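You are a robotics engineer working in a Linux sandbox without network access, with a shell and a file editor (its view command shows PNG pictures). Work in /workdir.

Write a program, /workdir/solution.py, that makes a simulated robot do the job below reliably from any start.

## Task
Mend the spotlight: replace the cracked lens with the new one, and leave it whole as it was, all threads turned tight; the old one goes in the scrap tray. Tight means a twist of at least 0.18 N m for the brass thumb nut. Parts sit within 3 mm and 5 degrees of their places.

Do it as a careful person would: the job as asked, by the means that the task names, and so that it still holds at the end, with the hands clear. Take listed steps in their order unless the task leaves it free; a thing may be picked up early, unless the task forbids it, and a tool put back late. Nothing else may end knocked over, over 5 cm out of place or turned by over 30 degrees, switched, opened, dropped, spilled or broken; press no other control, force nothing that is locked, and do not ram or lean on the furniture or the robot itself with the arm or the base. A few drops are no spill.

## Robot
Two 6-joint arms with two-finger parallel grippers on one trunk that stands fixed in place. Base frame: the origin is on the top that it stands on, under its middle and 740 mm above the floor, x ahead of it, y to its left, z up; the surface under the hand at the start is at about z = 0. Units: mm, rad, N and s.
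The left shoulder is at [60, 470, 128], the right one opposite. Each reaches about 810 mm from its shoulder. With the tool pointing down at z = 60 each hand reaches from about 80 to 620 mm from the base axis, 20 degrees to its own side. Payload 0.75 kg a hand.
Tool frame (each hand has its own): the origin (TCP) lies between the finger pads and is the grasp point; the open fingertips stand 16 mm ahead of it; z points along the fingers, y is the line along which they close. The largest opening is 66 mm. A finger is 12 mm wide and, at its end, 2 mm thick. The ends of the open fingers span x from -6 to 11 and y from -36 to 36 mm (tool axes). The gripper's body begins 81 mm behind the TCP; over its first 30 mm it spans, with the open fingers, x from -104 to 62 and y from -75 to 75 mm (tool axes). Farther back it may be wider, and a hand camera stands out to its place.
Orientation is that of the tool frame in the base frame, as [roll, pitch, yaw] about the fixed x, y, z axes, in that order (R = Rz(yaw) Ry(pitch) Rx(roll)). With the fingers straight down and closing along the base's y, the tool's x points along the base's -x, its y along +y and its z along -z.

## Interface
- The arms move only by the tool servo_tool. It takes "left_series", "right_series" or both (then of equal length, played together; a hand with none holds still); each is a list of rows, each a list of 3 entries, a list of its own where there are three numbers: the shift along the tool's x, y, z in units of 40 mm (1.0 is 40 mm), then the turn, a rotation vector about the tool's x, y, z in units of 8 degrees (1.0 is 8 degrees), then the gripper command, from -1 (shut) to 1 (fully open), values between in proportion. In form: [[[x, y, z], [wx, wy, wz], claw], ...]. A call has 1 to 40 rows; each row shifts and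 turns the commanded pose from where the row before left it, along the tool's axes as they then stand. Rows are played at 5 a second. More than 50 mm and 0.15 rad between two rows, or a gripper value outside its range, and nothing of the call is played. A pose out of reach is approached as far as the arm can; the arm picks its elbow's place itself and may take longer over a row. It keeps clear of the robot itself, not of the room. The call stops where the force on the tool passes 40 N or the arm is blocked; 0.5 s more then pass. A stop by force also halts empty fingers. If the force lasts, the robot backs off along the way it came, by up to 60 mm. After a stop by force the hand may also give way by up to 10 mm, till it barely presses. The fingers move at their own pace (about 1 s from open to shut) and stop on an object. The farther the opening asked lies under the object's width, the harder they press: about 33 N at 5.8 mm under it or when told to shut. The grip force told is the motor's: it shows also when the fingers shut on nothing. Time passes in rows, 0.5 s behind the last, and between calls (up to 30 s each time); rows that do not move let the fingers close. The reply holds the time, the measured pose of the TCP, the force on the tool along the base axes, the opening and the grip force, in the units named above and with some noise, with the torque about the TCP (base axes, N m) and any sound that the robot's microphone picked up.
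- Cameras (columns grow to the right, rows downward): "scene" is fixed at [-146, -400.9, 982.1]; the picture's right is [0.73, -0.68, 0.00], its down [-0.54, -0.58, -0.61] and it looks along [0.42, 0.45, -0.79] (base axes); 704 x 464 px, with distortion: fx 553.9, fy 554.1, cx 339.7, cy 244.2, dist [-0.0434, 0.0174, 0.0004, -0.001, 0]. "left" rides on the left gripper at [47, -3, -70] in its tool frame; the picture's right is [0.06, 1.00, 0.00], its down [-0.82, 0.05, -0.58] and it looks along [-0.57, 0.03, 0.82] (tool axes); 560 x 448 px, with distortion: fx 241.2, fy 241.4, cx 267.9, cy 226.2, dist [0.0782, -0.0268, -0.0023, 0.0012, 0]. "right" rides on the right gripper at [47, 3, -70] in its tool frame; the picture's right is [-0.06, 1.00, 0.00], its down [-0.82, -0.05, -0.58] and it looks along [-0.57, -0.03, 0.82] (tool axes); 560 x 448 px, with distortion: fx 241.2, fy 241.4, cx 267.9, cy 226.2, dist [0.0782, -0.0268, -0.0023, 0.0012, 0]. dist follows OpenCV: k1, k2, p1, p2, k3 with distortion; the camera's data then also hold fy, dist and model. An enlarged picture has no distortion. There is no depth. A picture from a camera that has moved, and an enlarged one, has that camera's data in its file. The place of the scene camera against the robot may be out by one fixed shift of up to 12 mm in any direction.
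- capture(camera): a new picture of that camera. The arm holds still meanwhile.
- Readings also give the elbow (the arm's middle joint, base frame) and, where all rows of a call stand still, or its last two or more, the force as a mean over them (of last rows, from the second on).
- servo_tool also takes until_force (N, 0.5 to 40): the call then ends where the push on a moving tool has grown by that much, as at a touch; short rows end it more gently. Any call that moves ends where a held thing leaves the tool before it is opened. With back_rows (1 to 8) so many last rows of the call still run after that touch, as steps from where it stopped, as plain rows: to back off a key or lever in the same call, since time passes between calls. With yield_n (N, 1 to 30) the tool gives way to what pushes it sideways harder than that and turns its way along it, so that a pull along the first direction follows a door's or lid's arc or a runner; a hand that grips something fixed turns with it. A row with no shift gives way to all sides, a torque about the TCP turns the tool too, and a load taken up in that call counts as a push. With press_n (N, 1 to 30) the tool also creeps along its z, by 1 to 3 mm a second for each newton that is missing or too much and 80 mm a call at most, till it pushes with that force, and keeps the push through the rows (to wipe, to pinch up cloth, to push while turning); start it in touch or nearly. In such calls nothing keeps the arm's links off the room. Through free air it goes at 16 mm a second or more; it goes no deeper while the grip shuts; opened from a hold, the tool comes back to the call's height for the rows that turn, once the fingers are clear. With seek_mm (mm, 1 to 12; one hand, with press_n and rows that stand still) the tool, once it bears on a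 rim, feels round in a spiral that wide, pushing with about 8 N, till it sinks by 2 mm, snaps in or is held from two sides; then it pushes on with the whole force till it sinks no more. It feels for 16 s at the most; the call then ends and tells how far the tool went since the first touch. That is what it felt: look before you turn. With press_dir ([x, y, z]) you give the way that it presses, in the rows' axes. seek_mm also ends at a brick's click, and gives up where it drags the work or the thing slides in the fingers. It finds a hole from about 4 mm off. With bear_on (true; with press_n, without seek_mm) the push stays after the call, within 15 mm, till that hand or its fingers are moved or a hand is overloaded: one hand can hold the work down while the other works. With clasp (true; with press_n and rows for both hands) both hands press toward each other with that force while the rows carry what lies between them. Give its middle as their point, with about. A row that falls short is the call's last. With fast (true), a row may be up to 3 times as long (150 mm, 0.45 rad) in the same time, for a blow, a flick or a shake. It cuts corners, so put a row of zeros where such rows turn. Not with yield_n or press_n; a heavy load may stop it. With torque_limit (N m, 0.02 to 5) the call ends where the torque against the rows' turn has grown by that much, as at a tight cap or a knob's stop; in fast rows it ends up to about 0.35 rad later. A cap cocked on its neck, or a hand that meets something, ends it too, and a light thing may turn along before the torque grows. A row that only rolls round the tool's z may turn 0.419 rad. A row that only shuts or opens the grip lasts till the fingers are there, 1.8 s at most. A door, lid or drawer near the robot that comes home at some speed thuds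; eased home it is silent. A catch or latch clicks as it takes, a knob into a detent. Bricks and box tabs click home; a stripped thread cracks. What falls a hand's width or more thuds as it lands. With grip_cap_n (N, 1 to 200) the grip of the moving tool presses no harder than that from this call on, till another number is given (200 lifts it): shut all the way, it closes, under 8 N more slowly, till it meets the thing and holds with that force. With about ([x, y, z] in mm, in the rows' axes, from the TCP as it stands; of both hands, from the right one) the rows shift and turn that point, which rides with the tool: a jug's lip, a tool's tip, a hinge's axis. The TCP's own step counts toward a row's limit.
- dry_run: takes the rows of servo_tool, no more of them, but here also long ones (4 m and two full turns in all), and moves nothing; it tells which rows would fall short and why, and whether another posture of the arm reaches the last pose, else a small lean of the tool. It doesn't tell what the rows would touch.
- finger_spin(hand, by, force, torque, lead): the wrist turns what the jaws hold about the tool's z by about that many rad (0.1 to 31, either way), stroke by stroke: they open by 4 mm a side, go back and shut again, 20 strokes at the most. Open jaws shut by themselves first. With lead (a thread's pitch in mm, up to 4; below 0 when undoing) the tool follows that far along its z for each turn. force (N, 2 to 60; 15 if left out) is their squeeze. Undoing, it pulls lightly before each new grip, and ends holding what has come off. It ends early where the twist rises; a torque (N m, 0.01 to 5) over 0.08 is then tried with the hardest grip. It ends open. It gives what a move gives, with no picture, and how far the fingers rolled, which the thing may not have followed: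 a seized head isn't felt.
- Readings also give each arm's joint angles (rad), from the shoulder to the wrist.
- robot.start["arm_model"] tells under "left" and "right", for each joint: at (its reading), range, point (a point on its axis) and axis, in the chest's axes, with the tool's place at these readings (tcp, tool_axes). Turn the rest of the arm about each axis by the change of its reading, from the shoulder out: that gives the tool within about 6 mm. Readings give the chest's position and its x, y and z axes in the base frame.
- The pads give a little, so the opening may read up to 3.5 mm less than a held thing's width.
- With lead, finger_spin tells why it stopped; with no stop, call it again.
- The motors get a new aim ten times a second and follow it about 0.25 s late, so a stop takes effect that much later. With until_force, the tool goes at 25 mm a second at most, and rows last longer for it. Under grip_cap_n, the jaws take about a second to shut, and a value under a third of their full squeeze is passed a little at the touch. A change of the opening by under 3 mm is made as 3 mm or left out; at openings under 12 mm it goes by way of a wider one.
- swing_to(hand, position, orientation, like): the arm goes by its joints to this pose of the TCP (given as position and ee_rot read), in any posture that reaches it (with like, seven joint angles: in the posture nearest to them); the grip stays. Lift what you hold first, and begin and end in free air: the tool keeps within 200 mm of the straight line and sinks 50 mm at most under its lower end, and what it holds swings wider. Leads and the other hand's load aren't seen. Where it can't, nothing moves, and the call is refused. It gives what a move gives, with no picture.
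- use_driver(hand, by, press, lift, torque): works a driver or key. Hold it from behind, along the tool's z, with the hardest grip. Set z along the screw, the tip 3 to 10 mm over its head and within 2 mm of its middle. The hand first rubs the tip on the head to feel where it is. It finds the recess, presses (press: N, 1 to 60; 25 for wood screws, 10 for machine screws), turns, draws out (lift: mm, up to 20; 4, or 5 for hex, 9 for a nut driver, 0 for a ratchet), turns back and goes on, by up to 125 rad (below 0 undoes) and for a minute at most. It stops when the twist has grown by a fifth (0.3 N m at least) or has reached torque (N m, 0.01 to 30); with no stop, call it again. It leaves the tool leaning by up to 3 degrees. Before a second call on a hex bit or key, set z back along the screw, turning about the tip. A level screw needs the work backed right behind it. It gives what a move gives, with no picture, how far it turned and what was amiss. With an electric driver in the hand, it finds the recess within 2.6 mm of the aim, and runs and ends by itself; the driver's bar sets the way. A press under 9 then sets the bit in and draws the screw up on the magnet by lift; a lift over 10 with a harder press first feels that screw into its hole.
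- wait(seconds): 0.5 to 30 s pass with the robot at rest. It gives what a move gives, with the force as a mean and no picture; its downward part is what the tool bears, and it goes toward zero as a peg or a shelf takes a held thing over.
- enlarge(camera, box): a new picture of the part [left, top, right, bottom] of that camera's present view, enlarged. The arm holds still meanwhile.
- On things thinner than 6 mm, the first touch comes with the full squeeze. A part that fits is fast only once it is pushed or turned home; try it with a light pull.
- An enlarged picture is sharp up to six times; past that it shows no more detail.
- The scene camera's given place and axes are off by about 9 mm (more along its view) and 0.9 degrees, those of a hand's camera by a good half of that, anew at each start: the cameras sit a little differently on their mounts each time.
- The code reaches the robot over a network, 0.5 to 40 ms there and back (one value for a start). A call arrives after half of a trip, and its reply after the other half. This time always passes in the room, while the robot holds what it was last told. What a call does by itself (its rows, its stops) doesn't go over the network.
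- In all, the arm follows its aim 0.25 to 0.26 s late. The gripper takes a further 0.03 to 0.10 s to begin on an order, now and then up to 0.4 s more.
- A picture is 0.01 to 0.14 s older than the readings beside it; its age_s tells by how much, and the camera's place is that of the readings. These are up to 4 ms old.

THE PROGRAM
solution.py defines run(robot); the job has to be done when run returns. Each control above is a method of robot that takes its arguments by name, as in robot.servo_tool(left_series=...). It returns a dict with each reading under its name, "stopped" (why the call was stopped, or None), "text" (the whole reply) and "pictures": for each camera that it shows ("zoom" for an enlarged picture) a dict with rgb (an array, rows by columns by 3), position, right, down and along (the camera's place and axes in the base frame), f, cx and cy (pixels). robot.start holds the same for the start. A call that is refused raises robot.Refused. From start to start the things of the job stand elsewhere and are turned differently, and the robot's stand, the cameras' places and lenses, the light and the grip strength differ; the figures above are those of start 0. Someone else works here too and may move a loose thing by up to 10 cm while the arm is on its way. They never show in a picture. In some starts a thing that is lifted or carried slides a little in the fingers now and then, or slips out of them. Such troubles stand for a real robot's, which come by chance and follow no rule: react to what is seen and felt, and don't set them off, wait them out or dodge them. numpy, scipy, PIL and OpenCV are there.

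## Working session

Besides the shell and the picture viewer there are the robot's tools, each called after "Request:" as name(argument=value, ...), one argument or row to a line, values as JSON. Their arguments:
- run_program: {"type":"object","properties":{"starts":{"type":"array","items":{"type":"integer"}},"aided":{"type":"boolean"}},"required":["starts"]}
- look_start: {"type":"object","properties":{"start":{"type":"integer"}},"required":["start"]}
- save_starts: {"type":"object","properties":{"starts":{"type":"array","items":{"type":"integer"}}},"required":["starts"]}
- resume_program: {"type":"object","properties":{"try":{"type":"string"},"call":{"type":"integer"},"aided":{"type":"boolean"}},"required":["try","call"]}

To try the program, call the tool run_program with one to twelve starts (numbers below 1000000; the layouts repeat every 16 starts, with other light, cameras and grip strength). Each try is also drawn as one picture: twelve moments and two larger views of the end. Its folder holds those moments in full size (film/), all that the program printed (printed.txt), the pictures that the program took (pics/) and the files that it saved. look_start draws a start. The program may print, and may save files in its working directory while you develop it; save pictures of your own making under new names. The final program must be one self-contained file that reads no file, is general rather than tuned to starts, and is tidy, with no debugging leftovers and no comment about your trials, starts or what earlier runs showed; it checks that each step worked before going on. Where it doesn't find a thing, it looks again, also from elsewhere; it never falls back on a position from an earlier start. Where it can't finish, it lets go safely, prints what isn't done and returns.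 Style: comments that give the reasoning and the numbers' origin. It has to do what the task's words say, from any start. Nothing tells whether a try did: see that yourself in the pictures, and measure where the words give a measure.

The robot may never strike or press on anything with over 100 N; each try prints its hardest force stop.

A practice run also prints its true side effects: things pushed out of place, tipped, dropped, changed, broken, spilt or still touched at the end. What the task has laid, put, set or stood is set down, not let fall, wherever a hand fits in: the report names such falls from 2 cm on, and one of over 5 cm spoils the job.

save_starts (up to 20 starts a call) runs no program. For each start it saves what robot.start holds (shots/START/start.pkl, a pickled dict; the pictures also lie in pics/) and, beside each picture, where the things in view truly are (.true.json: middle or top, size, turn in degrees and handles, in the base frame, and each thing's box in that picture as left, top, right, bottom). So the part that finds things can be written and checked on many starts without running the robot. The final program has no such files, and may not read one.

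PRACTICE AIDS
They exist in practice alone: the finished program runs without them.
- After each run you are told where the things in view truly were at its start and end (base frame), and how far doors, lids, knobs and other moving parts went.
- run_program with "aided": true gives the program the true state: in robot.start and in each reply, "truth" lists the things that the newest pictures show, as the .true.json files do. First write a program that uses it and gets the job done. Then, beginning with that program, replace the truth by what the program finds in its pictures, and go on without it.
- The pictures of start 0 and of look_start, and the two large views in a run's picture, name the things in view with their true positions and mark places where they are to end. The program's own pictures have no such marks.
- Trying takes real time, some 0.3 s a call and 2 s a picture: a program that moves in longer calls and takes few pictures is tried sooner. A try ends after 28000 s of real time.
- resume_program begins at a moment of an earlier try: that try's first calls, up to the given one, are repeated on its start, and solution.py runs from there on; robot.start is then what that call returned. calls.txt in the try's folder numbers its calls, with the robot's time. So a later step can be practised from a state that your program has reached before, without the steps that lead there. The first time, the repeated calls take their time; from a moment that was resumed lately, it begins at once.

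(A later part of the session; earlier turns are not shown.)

```bash
cd /workdir/dev; cat src/a_geometry.py src/b_solids.py src/c_parts.py
```

```text
"""Mend the spotlight."""
import collections
import itertools

import cv2
import numpy as np
from scipy import ndimage
from scipy.spatial.distance import cdist
from scipy.spatial.transform import Rotation

# ---------------------------------------------------------------- poses (4 x 4, mm and rad)

UP = np.array([0., 0., 1.])
DEG = np.pi / 180


def rot(vector):
    return cv2.Rodrigues(np.asarray(vector, float))[0]


def rotvec(R):
    return Rotation.from_matrix(R).as_rotvec()


def frame(R=np.eye(3), p=(0, 0, 0)):
    T = np.eye(4)
    T[:3, :3], T[:3, 3] = R, p
    return T


def shift(x=0., y=0., z=0.):
    return frame(p=(x, y, z))


def upright(x, y, z=0., yaw=0.):
    return frame(rot(UP * yaw), (x, y, z))


def turned(x=0., y=0., z=0.):
    """A turn by a rotation vector in degrees."""
    return frame(rot(np.array([x, y, z]) * DEG))


def raised(pose, height):
    return shift(z=height) @ pose


def backed(tool, distance):
    return tool @ shift(z=-distance)


def inv(T):
    return frame(T[:3, :3].T, -T[:3, :3].T @ T[:3, 3])


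def apply(T, points):
    return np.asarray(points, float) @ T[:3, :3].T + T[:3, 3]


def gap(A, B):
    """Shift and turn, in the outer frame's axes, that take pose A to pose B."""
    return np.r_[B[:3, 3] - A[:3, 3], rotvec(B[:3, :3] @ A[:3, :3].T)]


def moved(T, step):
    """The inverse of gap: pose T after that shift and turn."""
    return frame(rot(step[3:]) @ T[:3, :3], T[:3, 3] + step[:3])


def yaw_of(T):
    return np.arctan2(T[1, 0] - T[0, 1], T[0, 0] + T[1, 1])


def tilt_of(T):
    """Degrees between a pose's z and the vertical."""
    return np.degrees(np.arccos(np.clip(T[2, 2], -1, 1)))


def lean_of(tool):
    """The turn that takes fingers from straight down to where they point."""
    axis = np.cross(-UP, tool[:3, 2])
    return axis / np.sinc(np.arccos(np.clip(-tool[2, 2], -1, 1)) / np.pi)


def six(mm, degrees):
    """Spread of a pose: three lengths and three angles."""
    return np.r_[np.broadcast_to(mm, 3), np.broadcast_to(degrees, 3) * DEG]


def wrap(angle, period=2 * np.pi):
    return (angle + period / 2) % period - period / 2


def hand_down(x, y, z, yaw=0.):
    """Tool pose with the fingers straight down; at yaw 0 they close along y."""
    return frame(rot(UP * yaw) @ np.diag([-1., 1., -1.]), (x, y, z))


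class Picture:
    """A picture with its lens. Whoever took it corrects pose (the camera's) and sets the rest."""

    def __init__(self, data):
        self.rgb = np.asarray(data['rgb'])
        self.f = np.array([data['f'], data.get('fy', data['f'])])
        self.centre = np.array([data['cx'], data['cy']])
        self.dist = np.asarray(data.get('dist', np.zeros(5)), float)
        self.size = np.array(self.rgb.shape[1::-1])
        u, _, v = np.linalg.svd(np.c_[data['right'], data['down'], data['along']])
        self.pose = frame(u @ v, data['position'])
        self.q = self.tool = self.tint = self.slopes = None
        self.smooth = cv2.GaussianBlur(self.rgb.astype(np.float32), (0, 0), 0.7)
        self.free = np.ones(self.rgb.shape[:2], np.uint8)    # 0 where the fingers hide the view

    def project(self, points):
        """Pixels of world points."""
        X = apply(inv(self.pose), points)
        x, y = (np.clip(X[..., i] / np.maximum(X[..., 2], 1e-3), -10, 10) for i in (0, 1))
        k1, k2, p1, p2, k3 = self.dist
        r2 = np.minimum(x * x + y * y, 2.5)      # the polynomial folds back beyond the corners
        g = 1 + r2 * (k1 + r2 * (k2 + r2 * k3))
        return np.stack([x * g + 2 * p1 * x * y + p2 * (r2 + 2 * x * x),
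                         y * g + p1 * (r2 + 2 * y * y) + 2 * p2 * x * y], -1) * self.f + self.centre

    def rays(self, pixels):
        """Unit directions, in the world, through pixels."""
        n = (np.asarray(pixels, float).reshape(-1, 1, 2) - self.centre) / self.f
        n = cv2.undistortPoints(n, np.eye(3), self.dist).reshape(-1, 2)
        d = np.c_[n, np.ones(len(n))] @ self.pose[:3, :3].T
        return d / np.linalg.norm(d, axis=1, keepdims=True)

    def on_level(self, pixels, z):
        """World points at height z that show at these pixels."""
        d, eye = self.rays(pixels), self.pose[:3, 3]
        return eye + d * ((z - eye[2]) / np.minimum(d[:, 2], -1e-3))[:, None]

    def box(self, points, margin):
        """The part of the picture, [left, top, right, bottom], that holds these world points."""
        u = self.project(points)
        low = np.clip(u.min(0) - margin, 0, self.size - 40)
        return [int(v) for v in np.r_[low, np.clip(u.max(0) + margin, low + 40, self.size)]]

    def shows(self, points, margin=3):
        """Which world points fall inside the picture and beside the fingers."""
        u = self.project(points)
        ok = ((u > margin) & (u < self.size - 1 - margin)).all(-1)
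        return ok & (apply(inv(self.pose), points)[..., 2] > 10) & (self.at(self.free, u) > 0)

    def hull(self, points):
        return cv2.convexHull(np.clip(self.project(points), -9999, 9999).astype(np.int32))

    def within(self, points):
        """Marks what is in view within the outline of these world points."""
        return (cv2.fillConvexPoly(np.zeros_like(self.free), self.hull(points), 1) & self.free) > 0

    def hide(self, points):
        """Leaves out of account what lies within the outline of these world points."""
        cv2.fillConvexPoly(self.free, self.hull(points), 0)
        self.slopes = None

    def at(self, image, pixels):
        i = np.clip(np.round(pixels), 0, self.size - 1).astype(int)
        return image[i[..., 1], i[..., 0]]

    def sample(self, image, points):
        """What an image of the picture's size holds where the world points show."""
        return self.at(image, self.project(points))


# ---------------------------------------------------------------- solids and their edges

def along(a, b, spacing):
    """Points, with their direction, spread over the line from a to b."""
    a, b = np.asarray(a, float), np.asarray(b, float)
    length = np.linalg.norm(b - a)
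    n = int(length / spacing)
    return np.c_[a + ((np.arange(n) + .5) / max(n, 1))[:, None] * (b - a),
                 np.tile((b - a) / length, (n, 1))]


def around(x, y, z, r, spacing):
    """Points, with their direction, spread over a level circle."""
    n = max(12, int(2 * np.pi * r / spacing))
    a = (np.arange(n) + .5) * 2 * np.pi / n
    c, s = np.cos(a), np.sin(a)
    return np.c_[x + r * c, y + r * s, z + 0 * a, -s, c, 0 * a]


def carried(T, edges):
    return np.c_[apply(T, edges[:, :3]), edges[:, 3:] @ T[:3, :3].T]


SKIN = 0.04     # mm that a solid is shrunk by, so that it doesn't hide its own edges


class Block:
    """A box with upright bores (x, y, r). With no spacing it only hides other things."""

    def __init__(self, a, b, bores=(), pose=np.eye(4), spacing=5.):
        self.lo, self.hi = np.minimum(a, b).astype(float), np.maximum(a, b).astype(float)
        self.bores, self.pose = bores, pose
        lines = [np.zeros((0, 6))]
        for axis in range(3 if spacing else 0):
            for corner in ((0, 0), (0, 1), (1, 0), (1, 1)):
                ends = [np.where(np.insert(corner, axis, end), self.hi, self.lo) for end in (0, 1)]
                lines.append(along(*ends, spacing))
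        for x, y, r in bores if spacing else ():
            lines += [around(x, y, z, r, .7 * spacing) for z in (self.lo[2], self.hi[2])]
        self.lines = np.vstack(lines)

    def edges(self, eye):
        return self.lines

    def span(self, eye, rays):
        """Where each ray eye + t * ray enters and leaves."""
        a, b = (self.lo + SKIN - eye) / rays, (self.hi - SKIN - eye) / rays
        return np.minimum(a, b).max(1), np.maximum(a, b).min(1)


class Plate(Block):
    """A dark box with bevelled edges. Of a bevel, the lower edge stands out against what lies
    behind it, and the upper one where the side below it is in view."""

    def __init__(self, a, b, bevel, bores=()):
        super().__init__(a, b, bores, spacing=0)
        self.rims = []
        for axis in (0, 1):
            for way, wall in ((-1, self.lo[axis]), (1, self.hi[axis])):
                def rim(inset, z):
                    ends = np.array([self.lo + 1, self.hi - 1])
                    ends[:, axis], ends[:, 2] = wall - way * inset, z
                    return along(*ends, 4.)
                facing = np.vstack([rim(bevel, self.hi[2]), rim(0, self.lo[2] + bevel)])
                self.rims.append((axis, way, wall, facing, rim(0, self.hi[2] - bevel)))
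        self.lines = np.vstack([self.lines] + [around(x, y, z, r, min(3., r / 2))
                                               for x, y, r in bores for z in (self.lo[2], self.hi[2])])
        self.hi[2] -= bevel

    def edges(self, eye):
        return np.vstack([self.lines] + [facing if way * (eye[axis] - wall) > 0 else far
                                         for axis, way, wall, facing, far in self.rims])


class Tube:
    """An upright cylinder, solid or with a bore."""

    def __init__(self, r, z0, z1, bore=0., pose=np.eye(4), spacing=3.):
        self.r, self.z, self.pose, self.spacing = r, (z0, z1), pose, spacing
        self.bores = [(0, 0, bore)] if bore else []
        self.lines = np.vstack([around(0, 0, z, radius, spacing) for z in self.z for radius in (r, bore) if radius])

    def edges(self, eye):
        distance = np.hypot(eye[0], eye[1])
        if distance < 1.5 * self.r:
            return self.lines
        flanks = np.arctan2(eye[1], eye[0]) + np.arccos(self.r / distance) * np.array([-1, 1])
        return np.vstack([self.lines] + [
            along(*[(self.r * np.cos(a), self.r * np.sin(a), z) for z in self.z], self.spacing)
            for a in flanks])

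    def span(self, eye, rays):
        a, b = (rays[:, :2] ** 2).sum(1), rays[:, :2] @ eye[:2]
        root = np.sqrt(np.maximum(b * b - a * (eye[:2] @ eye[:2] - (self.r - SKIN) ** 2), 0))
        low, high = (self.z[0] + SKIN - eye[2]) / rays[:, 2], (self.z[1] - SKIN - eye[2]) / rays[:, 2]
        return (np.maximum((-b - root) / a, np.minimum(low, high)),
                np.minimum((-b + root) / a, np.maximum(low, high)))


def first_hit(things, eye, points):
    """The share of the way from eye to each point that is free of the things, a list of (solids, pose)."""
    free = np.ones(len(points))
    for solids, pose in things:
        for solid in solids:
            back = inv(pose @ solid.pose)
            start = apply(back, eye)
            rays = apply(back, points) - start
            rays[np.abs(rays) < 1e-9] = 1e-9
            enter, leave = solid.span(start, rays)
            leave = np.minimum(leave, 1)
            hit = (enter < leave) & (leave > 0)
            for x, y, r in solid.bores:
                off = [np.hypot(*(start[:2] - (x, y) + t[:, None] * rays[:, :2]).T) for t in (enter, leave)]
                hit &= np.maximum(*off) > r + 2 * SKIN
            free[hit] = np.minimum(free, enter)[hit]
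    return free


def edges_in_view(picture, things, others=()):
    """World points and directions of the things' edges that the picture should show."""
    eye = picture.pose[:3, 3]
    edges = np.vstack([carried(pose @ solid.pose, solid.edges(apply(inv(pose @ solid.pose), eye)))
                       for solids, pose in things for solid in solids])
    edges = edges[picture.shows(edges[:, :3])]
    return edges[first_hit(list(things) + list(others), eye, edges[:, :3]) == 1]


# ---------------------------------------------------------------- the spotlight's parts
# Sizes are measured from pictures. Each part's origin is the middle of its underside, the body's lies
# on the table, and the studs stand on the y axis.

SIDES = (-1, 1)
STUD_Y, STUD_TOP = 60., 164.
DECK_Z, SEAT_TOP, SHADE_Z, NUT_Z = 125., 131., 148., 152.
TRAY_FLOOR = 4.
THREAD_TOP, PITCH = 158., 1.        # above the thread the stud is a plain pilot; M6

BODY = [Plate((-42.5, -75, 116.8), (42.5, 75, DECK_Z), 1.1),
        Block((-39, -84.4, 0), (39, 84.4, 4), spacing=8),       # foot plate
        Block((-40, -54, 10), (40, 54, 117), spacing=0),        # housing
        Block((-12, -66, 4), (12, 66, 95), spacing=0),          # yoke
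        Tube(31, DECK_Z, SEAT_TOP, bore=27.6, spacing=4),       # the lens's seat
        Tube(19.85, DECK_Z, DECK_Z + .1, spacing=6)]            # reflector
for stud in (shift(y=-STUD_Y), shift(y=STUD_Y)):
    BODY += [Tube(3, DECK_Z, STUD_TOP - 2.4, pose=stud, spacing=2),
             Tube(2, STUD_TOP - .01, STUD_TOP, pose=stud, spacing=1)]

LENS = [Tube(26, 1.2, 16.6)] + [Tube(25, z, z + .1, bore=22.9, spacing=4) for z in (0, 17.8)]     # with bevelled rims

STUD_HOLES = [(0, side * STUD_Y, 3.95) for side in SIDES]
RETAINER = [Block((-27.75, -73.1, 18), (27.75, 73.1, 23), [(0, 0, 21.05)] + STUD_HOLES, spacing=4)]
RETAINER += [Block((-27.75, side * 47.2, 0), (27.75, side * 73.1, 18)) for side in SIDES]

SHADE = [Plate((-27.9, -73.1, 0), (27.9, 73.1, 4), .25, [(0, 0, 22)] + STUD_HOLES)]
for half in (upright(0, 0), upright(0, 0, 0, np.pi)):       # a long flap, a short one and a hinge pin
    SHADE += [Block((-.95, -28.8, 0), (.95, 28.8, 47.3), pose=half @ frame(rot((0, .249, 0)), (26.1, 0, 6))),
              Block((-19.85, 25.6, 4), (19.85, 28, 29.4), pose=half),
              Tube(.5, -19.7, 19.7, pose=half @ frame(rot((np.pi / 2, 0, 0)), (25.2, 0, 7.25)), spacing=5)]

NUT = [Tube(13, 6, 16.9, spacing=2.5), Tube(7.6, 0, 6), Tube(3.33, -.05, 16.95, spacing=2)]     # head, foot, bore

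TRAY = [Block(side * np.array(a), side * np.array(b), pose=shift(z=15), spacing=4) for side in SIDES       # its walls
        for a, b in (((57, -75, -15), (60, 75, 15)), ((-60, 72, -15), (60, 75, 15)))]
```

```bash
cd /workdir/dev; cat src/d_fit.py src/d_search.py src/e_arm.py
```

```text
# ---------------------------------------------------------------- fitting a pose to edges

def best_of(scored, count):
    """So many of a list of (score, thing), the best first."""
    return sorted(scored, key=lambda entry: -entry[0])[:count]


def edge_directions(picture, edges):
    """Pixels of edge points and the unit direction of the edge there."""
    u = picture.project(edges[:, :3])
    t = picture.project(edges[:, :3] + .1 * edges[:, 3:]) - u
    return u, t / np.maximum(np.linalg.norm(t, axis=1, keepdims=True), 1e-9)


def nearest_edges(picture, u, t, reach):
    """Looks across each edge point for a step in colour: its offset (pixels), weight, normal."""
    normal = np.c_[-t[:, 1], t[:, 0]]
    steps = np.arange(-int(2.5 * reach + 2), int(2.5 * reach + 2) + .1, .5)
    across = (u[:, None] + steps[:, None] * normal[:, None]).astype(np.float32)
    colour = np.mean([cv2.remap(picture.smooth, across + (k * t[:, None]).astype(np.float32), None,
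                                cv2.INTER_LINEAR, borderMode=cv2.BORDER_REPLICATE)
                      for k in range(-2, 3)], axis=0)      # along the edge, against the grain
    slope = np.linalg.norm(colour[:, 2:] - colour[:, :-2], axis=2)
    a, b, c = slope[:, :-2], slope[:, 1:-1], slope[:, 2:]
    place = steps[2:-2] + .25 * (a - c) / np.minimum(a - 2 * b + c, -1e-6)
    # The parts are black, so a step counts by its size against the root of the brightness.
    strength = b * 5 / np.sqrt(colour[:, 2:-2].mean(2) + 4)
    strength = np.where((b > a) & (b >= c) & (strength > .8), np.minimum(strength, 8), 0)
    best = (strength * np.exp(-.5 * (np.clip(place, -99, 99) / reach) ** 2)).argmax(1)
    rows = np.arange(len(u))
    weight = np.minimum(strength[rows, best], 6) / 6
    return np.where(weight > 0, place[rows, best], 0), weight, normal


class Fit:
    """Outcome of fit_edges: the world motion found, how well the edges agree, how sure it is."""

    def __init__(self, motion, score=0., count=0, information=np.zeros((6, 6))):
        self.motion, self.score, self.count, self.information = motion, score, count, information
    def __repr__(self): return f'fit({self.score:.2f} n{self.count})'  #D


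def fit_edges(picture, edges_at, pivot, sigma, reaches):
    """Moves a model till its edges lie on the picture's.

    edges_at(motion) gives the model's visible edges after a world motion. sigma (mm, rad) is how far
    it is likely to be off, about the pivot; reaches are the shrinking search widths in pixels.
    """
    total, prior = np.zeros(6), np.diag(1 / np.asarray(sigma, float) ** 2)
    centre = shift(*pivot)
    motion = np.eye(4)
    for reach in reaches:
        edges = edges_at(motion)
        if len(edges) < 12:
            return Fit(motion)
        points = edges[:, :3]
        u, t = edge_directions(picture, edges)
        offset, weight, normal = nearest_edges(picture, u, t, reach)
        slide = np.stack([((picture.project(points + .01 * axis) - u) * normal).sum(1) * 100
                          for axis in np.eye(3)], 1)
        J = np.c_[slide, np.cross(points - pivot - total[:3], slide)]
        step = np.zeros(6)
        for _ in range(5):
            w = weight / (1 + ((offset - J @ step) / (.6 * reach)) ** 2) / max(1., reach) ** 2
            information = J.T @ (J * w[:, None])
            step = np.linalg.solve(information + prior, J.T @ (w * offset) - prior @ total)
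        total = gap(centre, moved(moved(centre, total), step))
        motion = moved(centre, total) @ inv(centre)
    tolerance = max(.8, .14 * np.median(np.linalg.norm(slide, axis=1)))      # px; knurls aren't in the models
    score = np.mean(weight * np.exp(-.5 * ((offset - J @ step) / tolerance) ** 2))
    return Fit(motion, score, len(edges), information)


def distinct(picture, edges):
    """Of edge points that show within 1.5 mm of each other, one: a part seen edge-on would else match any line."""
    if not len(edges):
        return edges
    cell = 1.5 * picture.f[0] / np.linalg.norm(edges[:, :3].mean(0) - picture.pose[:3, 3])
    return edges[np.unique(np.round(picture.project(edges[:, :3]) / cell) @ (1, 1e4), return_index=True)[1]]


def edge_maps(picture, edges):
    """How much more the picture changes across each of 12 directions than across the others,
    with the edge points' pixels and the direction of each."""
    if picture.slopes is None:
        root = np.sqrt(cv2.GaussianBlur(picture.smooth, (0, 0), 1.3) + 4) * 10
        gx, gy = cv2.Sobel(root, -1, 1, 0) / 8, cv2.Sobel(root, -1, 0, 1) / 8
        maps = np.array([np.minimum(np.linalg.norm(gx * np.cos(a) + gy * np.sin(a), axis=2), 5)
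                         for a in np.arange(12) * 15 * DEG], np.float32) * picture.free
        picture.slopes = maps - maps.mean(0)
    u, t = edge_directions(picture, edges)
    return picture.slopes, u, np.round(np.arctan2(t[:, 0], -t[:, 1]) / (15 * DEG)).astype(int) % 12


def slide_search(picture, edges, span):
    """World motion (a turn about the camera) that best lays edges on the picture, within span px,
    and how much speaks for it."""
    if len(edges) < 12:
        return np.eye(4), 0.
    maps, u, bins = edge_maps(picture, edges)
    votes = np.zeros((2 * span + 1,) * 2, np.float32)
    for (x, y), k in zip(np.round(u).astype(int) - span, bins):
        patch = maps[k, max(y, 0):y + len(votes), max(x, 0):x + len(votes)]
        votes[max(-y, 0):, max(-x, 0):][:patch.shape[0], :patch.shape[1]] += patch
    best = np.array(np.unravel_index(votes.argmax(), votes.shape))[::-1] - span
    a, b = picture.rays([u.mean(0), u.mean(0) + best])
    eye = shift(*picture.pose[:3, 3])
    return eye @ frame(rot(np.cross(a, b))) @ inv(eye), votes.max() / np.sqrt(len(u))


def shift_search(picture, edges, reach):
    """The shifts, up to reach mm each way, that best lay edges close to the camera on the picture."""
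    maps, _, bins = edge_maps(picture, edges)
    maps = ndimage.gaussian_filter(maps, (0, 2.5, 2.5))     # a step of 1 mm is some 7 px
    shifts = np.stack(np.meshgrid(*[np.arange(-reach, reach + 1.)] * 3, indexing='ij'), -1)
    votes = sum(picture.sample(maps[k], point + shifts) for point, k in zip(edges[:, :3], bins))
    peaks = votes == ndimage.maximum_filter(votes, 5)
    return [shift(*way) for _, way in best_of(zip(votes[peaks], shifts[peaks]), 6)]


WIDE, NARROW = (8, 6, 4, 3, 2, 1.5, 1.2, 1), (3, 2, 1.5, 1.2, 1)


def fit_things(picture, things, pivot, sigma, reaches=NARROW, others=(), span=0):
    """Fits things, a list of (solids, pose) that move as one; others only hide them."""
    first = slide_search(picture, edges_in_view(picture, things, others), span)[0] if span else np.eye(4)

    def edges_at(motion):
        return edges_in_view(picture, [(s, motion @ first @ pose) for s, pose in things], others)

    fit = fit_edges(picture, edges_at, apply(first, pivot), sigma, reaches)
    fit.motion = fit.motion @ first
    return fit



# ---------------------------------------------------------------- finding things by colour and outline

def grid(xs, ys, z=0.):
    """Points [i, j] at xs[i], ys[j]."""
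    return np.stack(np.broadcast_arrays(np.asarray(xs)[:, None], np.asarray(ys)[None], z), -1).astype(float)


def chroma(picture):
    """Log of red and of blue over green: shadows leave it alone and a colour cast only shifts it."""
    colour = np.log(cv2.GaussianBlur(picture.smooth, (0, 0), 1.) + 3)
    return colour[..., [0, 2]] - colour[..., [1]]


def table_chroma(picture):
    """The commonest colour among the greener part of the top in front of the robot."""
    points = grid(np.arange(40, 600, 12), np.arange(-560, 560, 12)).reshape(-1, 3)
    values = picture.sample(chroma(picture), points[picture.shows(points)])
    values = values[values.sum(1) <= np.percentile(values.sum(1), 60)]
    near = np.linalg.norm(values[::5, None] - values, axis=2) < .06
    return values[near[near.sum(1).argmax()]].mean(0)


# Each of these marks the pixels of one kind. tint is the chroma less the table's: about (.3, .15) for
# what is grey, black or white, with much less blue for yellow and brown, and over 1 in red for the tray.

def is_table(picture):
    return np.linalg.norm(picture.tint, axis=2) < .14


def is_object(picture):
    return ~is_table(picture) & ~is_red(picture)


def is_red(picture):
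    return picture.tint[..., 0] > .9


def is_bright(picture):
    red = picture.smooth[..., 0]
    return is_object(picture) & (red > 1.3 * np.percentile(red[is_table(picture)], 75))


def is_glare(picture):
    return (picture.smooth[..., 0] > 245) & ~is_red(picture)


def is_yellow(picture, least=.4):
    return (picture.tint @ (1, -1) > least) & ~is_red(picture)


def is_brass(picture):
    """Yellower than the cracked lens's brown, which comes to 0.7. Glare leaves half the colour, or none."""
    return is_yellow(picture, np.where(is_glare(picture), .4, .8))


def colour_misfit(picture, part, pose, others, evidence):
    """The share of a pose's silhouette that isn't of the part's colour, and of a band round it that is.
    evidence is 1 where the picture has that colour, -1 where it hasn't and 0 where one can't tell."""
    u, eye = picture.project(apply(pose, part.outline)), picture.pose[:3, 3]
    cell = np.ptp(u, axis=0).max() / 40
    pixels = grid(*[np.arange(low - 4 * cell, high + 4 * cell, cell) for low, high in zip(u.min(0), u.max(0))])[..., :2]
    own, rest = (first_hit(things, eye, eye + 2000 * picture.rays(pixels)).reshape(pixels.shape[:2])
                 for things in ([(part.solids, pose)], others))
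    votes = picture.at(evidence, pixels) * ((pixels > 0) & (pixels < picture.size - 1)).all(-1)
    band = ndimage.binary_dilation(own < 1, iterations=4) & ~ndimage.binary_dilation(own < 1)
    inside, outside = votes[own < rest], votes[band & ((rest == 1) | (part.solids is NUT))]
    return (inside < 0).sum() / (abs(inside).sum() + 1), (outside > 0).sum() / (abs(outside).sum() + 10)


def outline_search(picture, part, z, middle, reach):
    """Likely poses of a part that stands at height z, best first, as (score, pose).

    The picture is laid flat at the height of the part's face. A score of 1 means that the face has the
    part's colour all over, and a band round it nowhere.
    """
    cell = max(2., part.radius / 30)
    half = int((part.radius + 12) / cell) + 1
    span = np.arange(-int(reach / cell) - half, int(reach / cell) + half + 1) * cell
    points = grid(middle[0] + span, middle[1] + span, z + part.face_z)
    evidence = np.where(picture.sample(part.colour(picture), points), 1, -1) * picture.shows(points)
    local = grid(*[np.arange(-half, half + 1) * cell] * 2)
    yaws = [0.] if part.round else np.arange(-90, 90, 5) * DEG
    scores = []
    for yaw in yaws:
        face = part.face(*np.moveaxis(apply(upright(0, 0, 0, -yaw), local)[..., :2], -1, 0))
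        ring = ndimage.binary_dilation(face, iterations=round(10 / cell)) & ~ndimage.binary_dilation(face)
        scores.append(cv2.filter2D(evidence.astype(np.float32), -1, (face / face.sum() - ring / ring.sum()) / 2,
                                   borderType=cv2.BORDER_CONSTANT))
    best, turn = np.max(scores, 0), np.argmax(scores, 0)
    peaks = (best == ndimage.maximum_filter(best, 15)) & (best > .25)
    peaks &= np.hypot(span[:, None], span) <= reach
    found = [(best[i, j], upright(*points[i, j, :2], z, yaws[turn[i, j]])) for i, j in np.argwhere(peaks)]
    return best_of(found, 12)


def disc(radius):
    return lambda x, y: np.hypot(x, y) < radius


def oblong(half_x, half_y, bore=-1.):
    return lambda x, y: (abs(x) < half_x) & (abs(y) < half_y) & (np.hypot(x, y) > bore)


class Part:
    """A thing of the job.

    face(x, y) marks the level face, face_z above its underside, by which it is looked for.
    To be fitted it is gripped where it is width wide, with the TCP grip_z above its underside and
    turned by grip_yaw (None: any way). seat is its pose in the spotlight, and depth how far it sinks
    there from where it could first catch. tipped lists the turns from upright to the other ways in which
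    it can lie, and pinches the places where it can then be gripped: (a pose that closes along y, width).
    """

    def __init__(self, name, solids, size, face, face_z, colour=is_object, width=0., grip_z=0., grip_yaw=None,
                 seat=None, depth=0., tipped=(), pinches=()):
        self.name, self.solids, self.size = name, solids, np.array(size, float)
        self.face, self.face_z, self.colour = face, face_z, colour
        self.width, self.grip_z, self.grip_yaw, self.pinches = width, grip_z, grip_yaw, pinches
        self.seat, self.depth, self.seated = seat, depth, seat is not None
        self.round = size[0] == size[1]
        self.radius = size[0] / 2 if self.round else np.hypot(size[0], size[1]) / 2
        self.outline = np.vstack([apply(solid.pose, solid.edges(np.zeros(3))[:, :3]) for solid in solids])
        self.rests = np.array([np.eye(4)] + [raised(turn, -self.bottom(turn)) for turn in tipped])
        self.pose = self.held = None        # where it lies loose, or where it is in the tool frame
        self.last = None                    # where it went missing

    def corners(self, pose):
        return apply(pose, list(itertools.product(*[(-s / 2, s / 2) for s in self.size[:2]], (0, self.size[2]))))

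    def middle(self, pose):
        return apply(pose, (0, 0, self.face_z))

    def centre(self, pose):
        return apply(pose, (0, 0, self.size[2] / 2))

    def bottom(self, pose):
        return apply(pose, self.outline)[:, 2].min()

    def lies(self):
        """The ways in which it can lie on a level, turned in steps that an edge fit can bridge."""
        yaws = np.arange(0, 360, 15 if self.round else 10)
        return np.array([turned(z=yaw) @ rest for rest in self.rests
                         for yaw in (yaws if abs(rest[2, 2]) < .99 else [0] if self.round else yaws[yaws < 180])])

    def leans(self):
        """The ways in which it can lean on something. A half turn about its z changes nothing."""
        tilts = [turned(y=tilt) @ turned(z=spin) for tilt in range(0, 181, 18) for spin in
                 np.linspace(0, 180, 1 if self.round else max(1, round(10 * np.sin(tilt * DEG))), endpoint=False)]
        return np.array([turned(z=yaw) @ raised(tilt, -self.bottom(tilt)) for tilt in tilts for yaw in range(0, 360, 10)])

    def stands(self, pose):
        """Whether that is upright on the table."""
        return tilt_of(pose) < 8 and pose[2, 3] < 10

    def settle(self):
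        """A picture tells distance only to a few mm, so what is about as low as the table lies on it."""
        if self.bottom(self.pose) < 7:
            self.pose = raised(self.pose, -self.bottom(self.pose))

    def lose(self, pose):
        self.last, self.pose, self.seated = pose, None, False

# ---------------------------------------------------------------- an arm and its hand camera

JOINTS = [0, 1, 3, 4, 5, 6]     # of the seven readings, the third is no joint

# A finger's outline in the tool frame, y counted from half the opening.
TIP_NEAR, TIP_BACK, TIP_FAR = (8.2, 0., 17.1), (8., 1.5, 17.7), (-1.6, -.1, 17.)
ROOT_FAR, ROOT_BACK = (-15.4, 3.7, -20.), (13.6, 13.4, -10.)
TIP_PIVOT = np.array([0., 0., 10.])


def finger_points(points, width, side):
    return (np.array(points, float) + (0, width / 2, 0)) * (1, side, 1)


def finger_edges(width):
    lines = [(TIP_NEAR, TIP_FAR, .8), (TIP_FAR, ROOT_FAR, 1.3), (TIP_BACK, ROOT_BACK, 1.3)]
    return np.vstack([along(*finger_points([a, b], width, side), spacing)[1:-1]
                      for a, b, spacing in lines for side in SIDES])


def fit_fingers(picture, width):
    """Where the fingers are seen to be, in a picture whose pose is given in the tool frame."""
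    edges = finger_edges(width)

    def fit_from(first):
        def edges_at(motion):
            shown = carried(motion @ first, edges)
            return shown[picture.shows(shown[:, :3])]

        fit = fit_edges(picture, edges_at, apply(first, TIP_PIVOT), six(4., 2.), WIDE[1:])
        fit.motion = fit.motion @ first
        return fit

    # The camera sits some 5 mm off its given place, and up to 20 mm along its view.
    return max(map(fit_from, shift_search(picture, edges, 23)), key=lambda fit: fit.score)


def finger_mask(picture, width):
    """Marks what the fingers and their carriages cover of a hand camera's picture."""
    outline = [TIP_BACK, TIP_NEAR, TIP_FAR, ROOT_FAR, (-24, 5, -48), (-24, 5, -95), (-24, 70, -95), (17, 70, -26),
               (16.5, 19.5, -24)]
    for side in SIDES:
        corners = finger_points(outline, width, side)
        rim = np.linspace(corners, np.roll(corners, -1, 0), 8, axis=1).reshape(-1, 3)
        pixels = np.round(np.clip(picture.project(apply(picture.tool, rim)), -9999, 9999)).astype(np.int32)
        cv2.fillPoly(picture.free, [pixels], 0)
        cv2.polylines(picture.free, [pixels], True, 0, 7)


class Chain:
    """Forward and inverse kinematics from robot.start['arm_model']."""

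    def __init__(self, start, side):
        model = start['arm_model'][side]
        self.at, self.range, self.point, axis = (np.array(model[k], float)[JOINTS]
                                                 for k in ('at', 'range', 'point', 'axis'))
        self.axis = axis / np.linalg.norm(axis, axis=1, keepdims=True)
        self.chest = shift(*start['chest position'])
        u, _, v = np.linalg.svd(np.array(model['tool_axes']).T)
        self.tcp = frame(u @ v, model['tcp'])

    def forward(self, q):
        """The tool's pose, and each joint's axis and a point on it."""
        T, axes, points = self.chest, [], []
        for axis, point, angle in zip(self.axis, self.point, q - self.at):
            axes.append(T[:3, :3] @ axis)
            points.append(apply(T, point))
            R = rot(axis * angle)
            T = T @ frame(R, point - R @ point)
        return T @ self.tcp, np.array(axes), np.array(points)

    def jacobian(self, q, point=None):
        T, axes, points = self.forward(q)
        return np.c_[np.cross(axes, (T[:3, 3] if point is None else point) - points), axes].T

    def inverse(self, T, q):
        """Joint angles near q that reach T, or None."""
        for _ in range(30):
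            error = gap(self.forward(q)[0], T)
            if np.abs(error[:3]).max() < .01 and np.abs(error[3:]).max() < 1e-4:
                return q
            step = np.linalg.lstsq(self.jacobian(q), error, rcond=None)[0]
            q = q + step * min(1, .4 / np.abs(step).max())
        return None

    def weights(self, q):
        """Torque (N m) of the arm's weight at each joint, for links of about 0.8 kg each."""
        T, axes, points = self.forward(q)
        links = [(1, (points[1] + points[2]) / 2), (3, points[3]), (5, apply(T, (0, 0, -110)))]
        return np.array([sum(axes[j] @ np.cross(middle - points[j], -8e-3 * UP)
                             for last, middle in links if j <= last) for j in range(6)])
```

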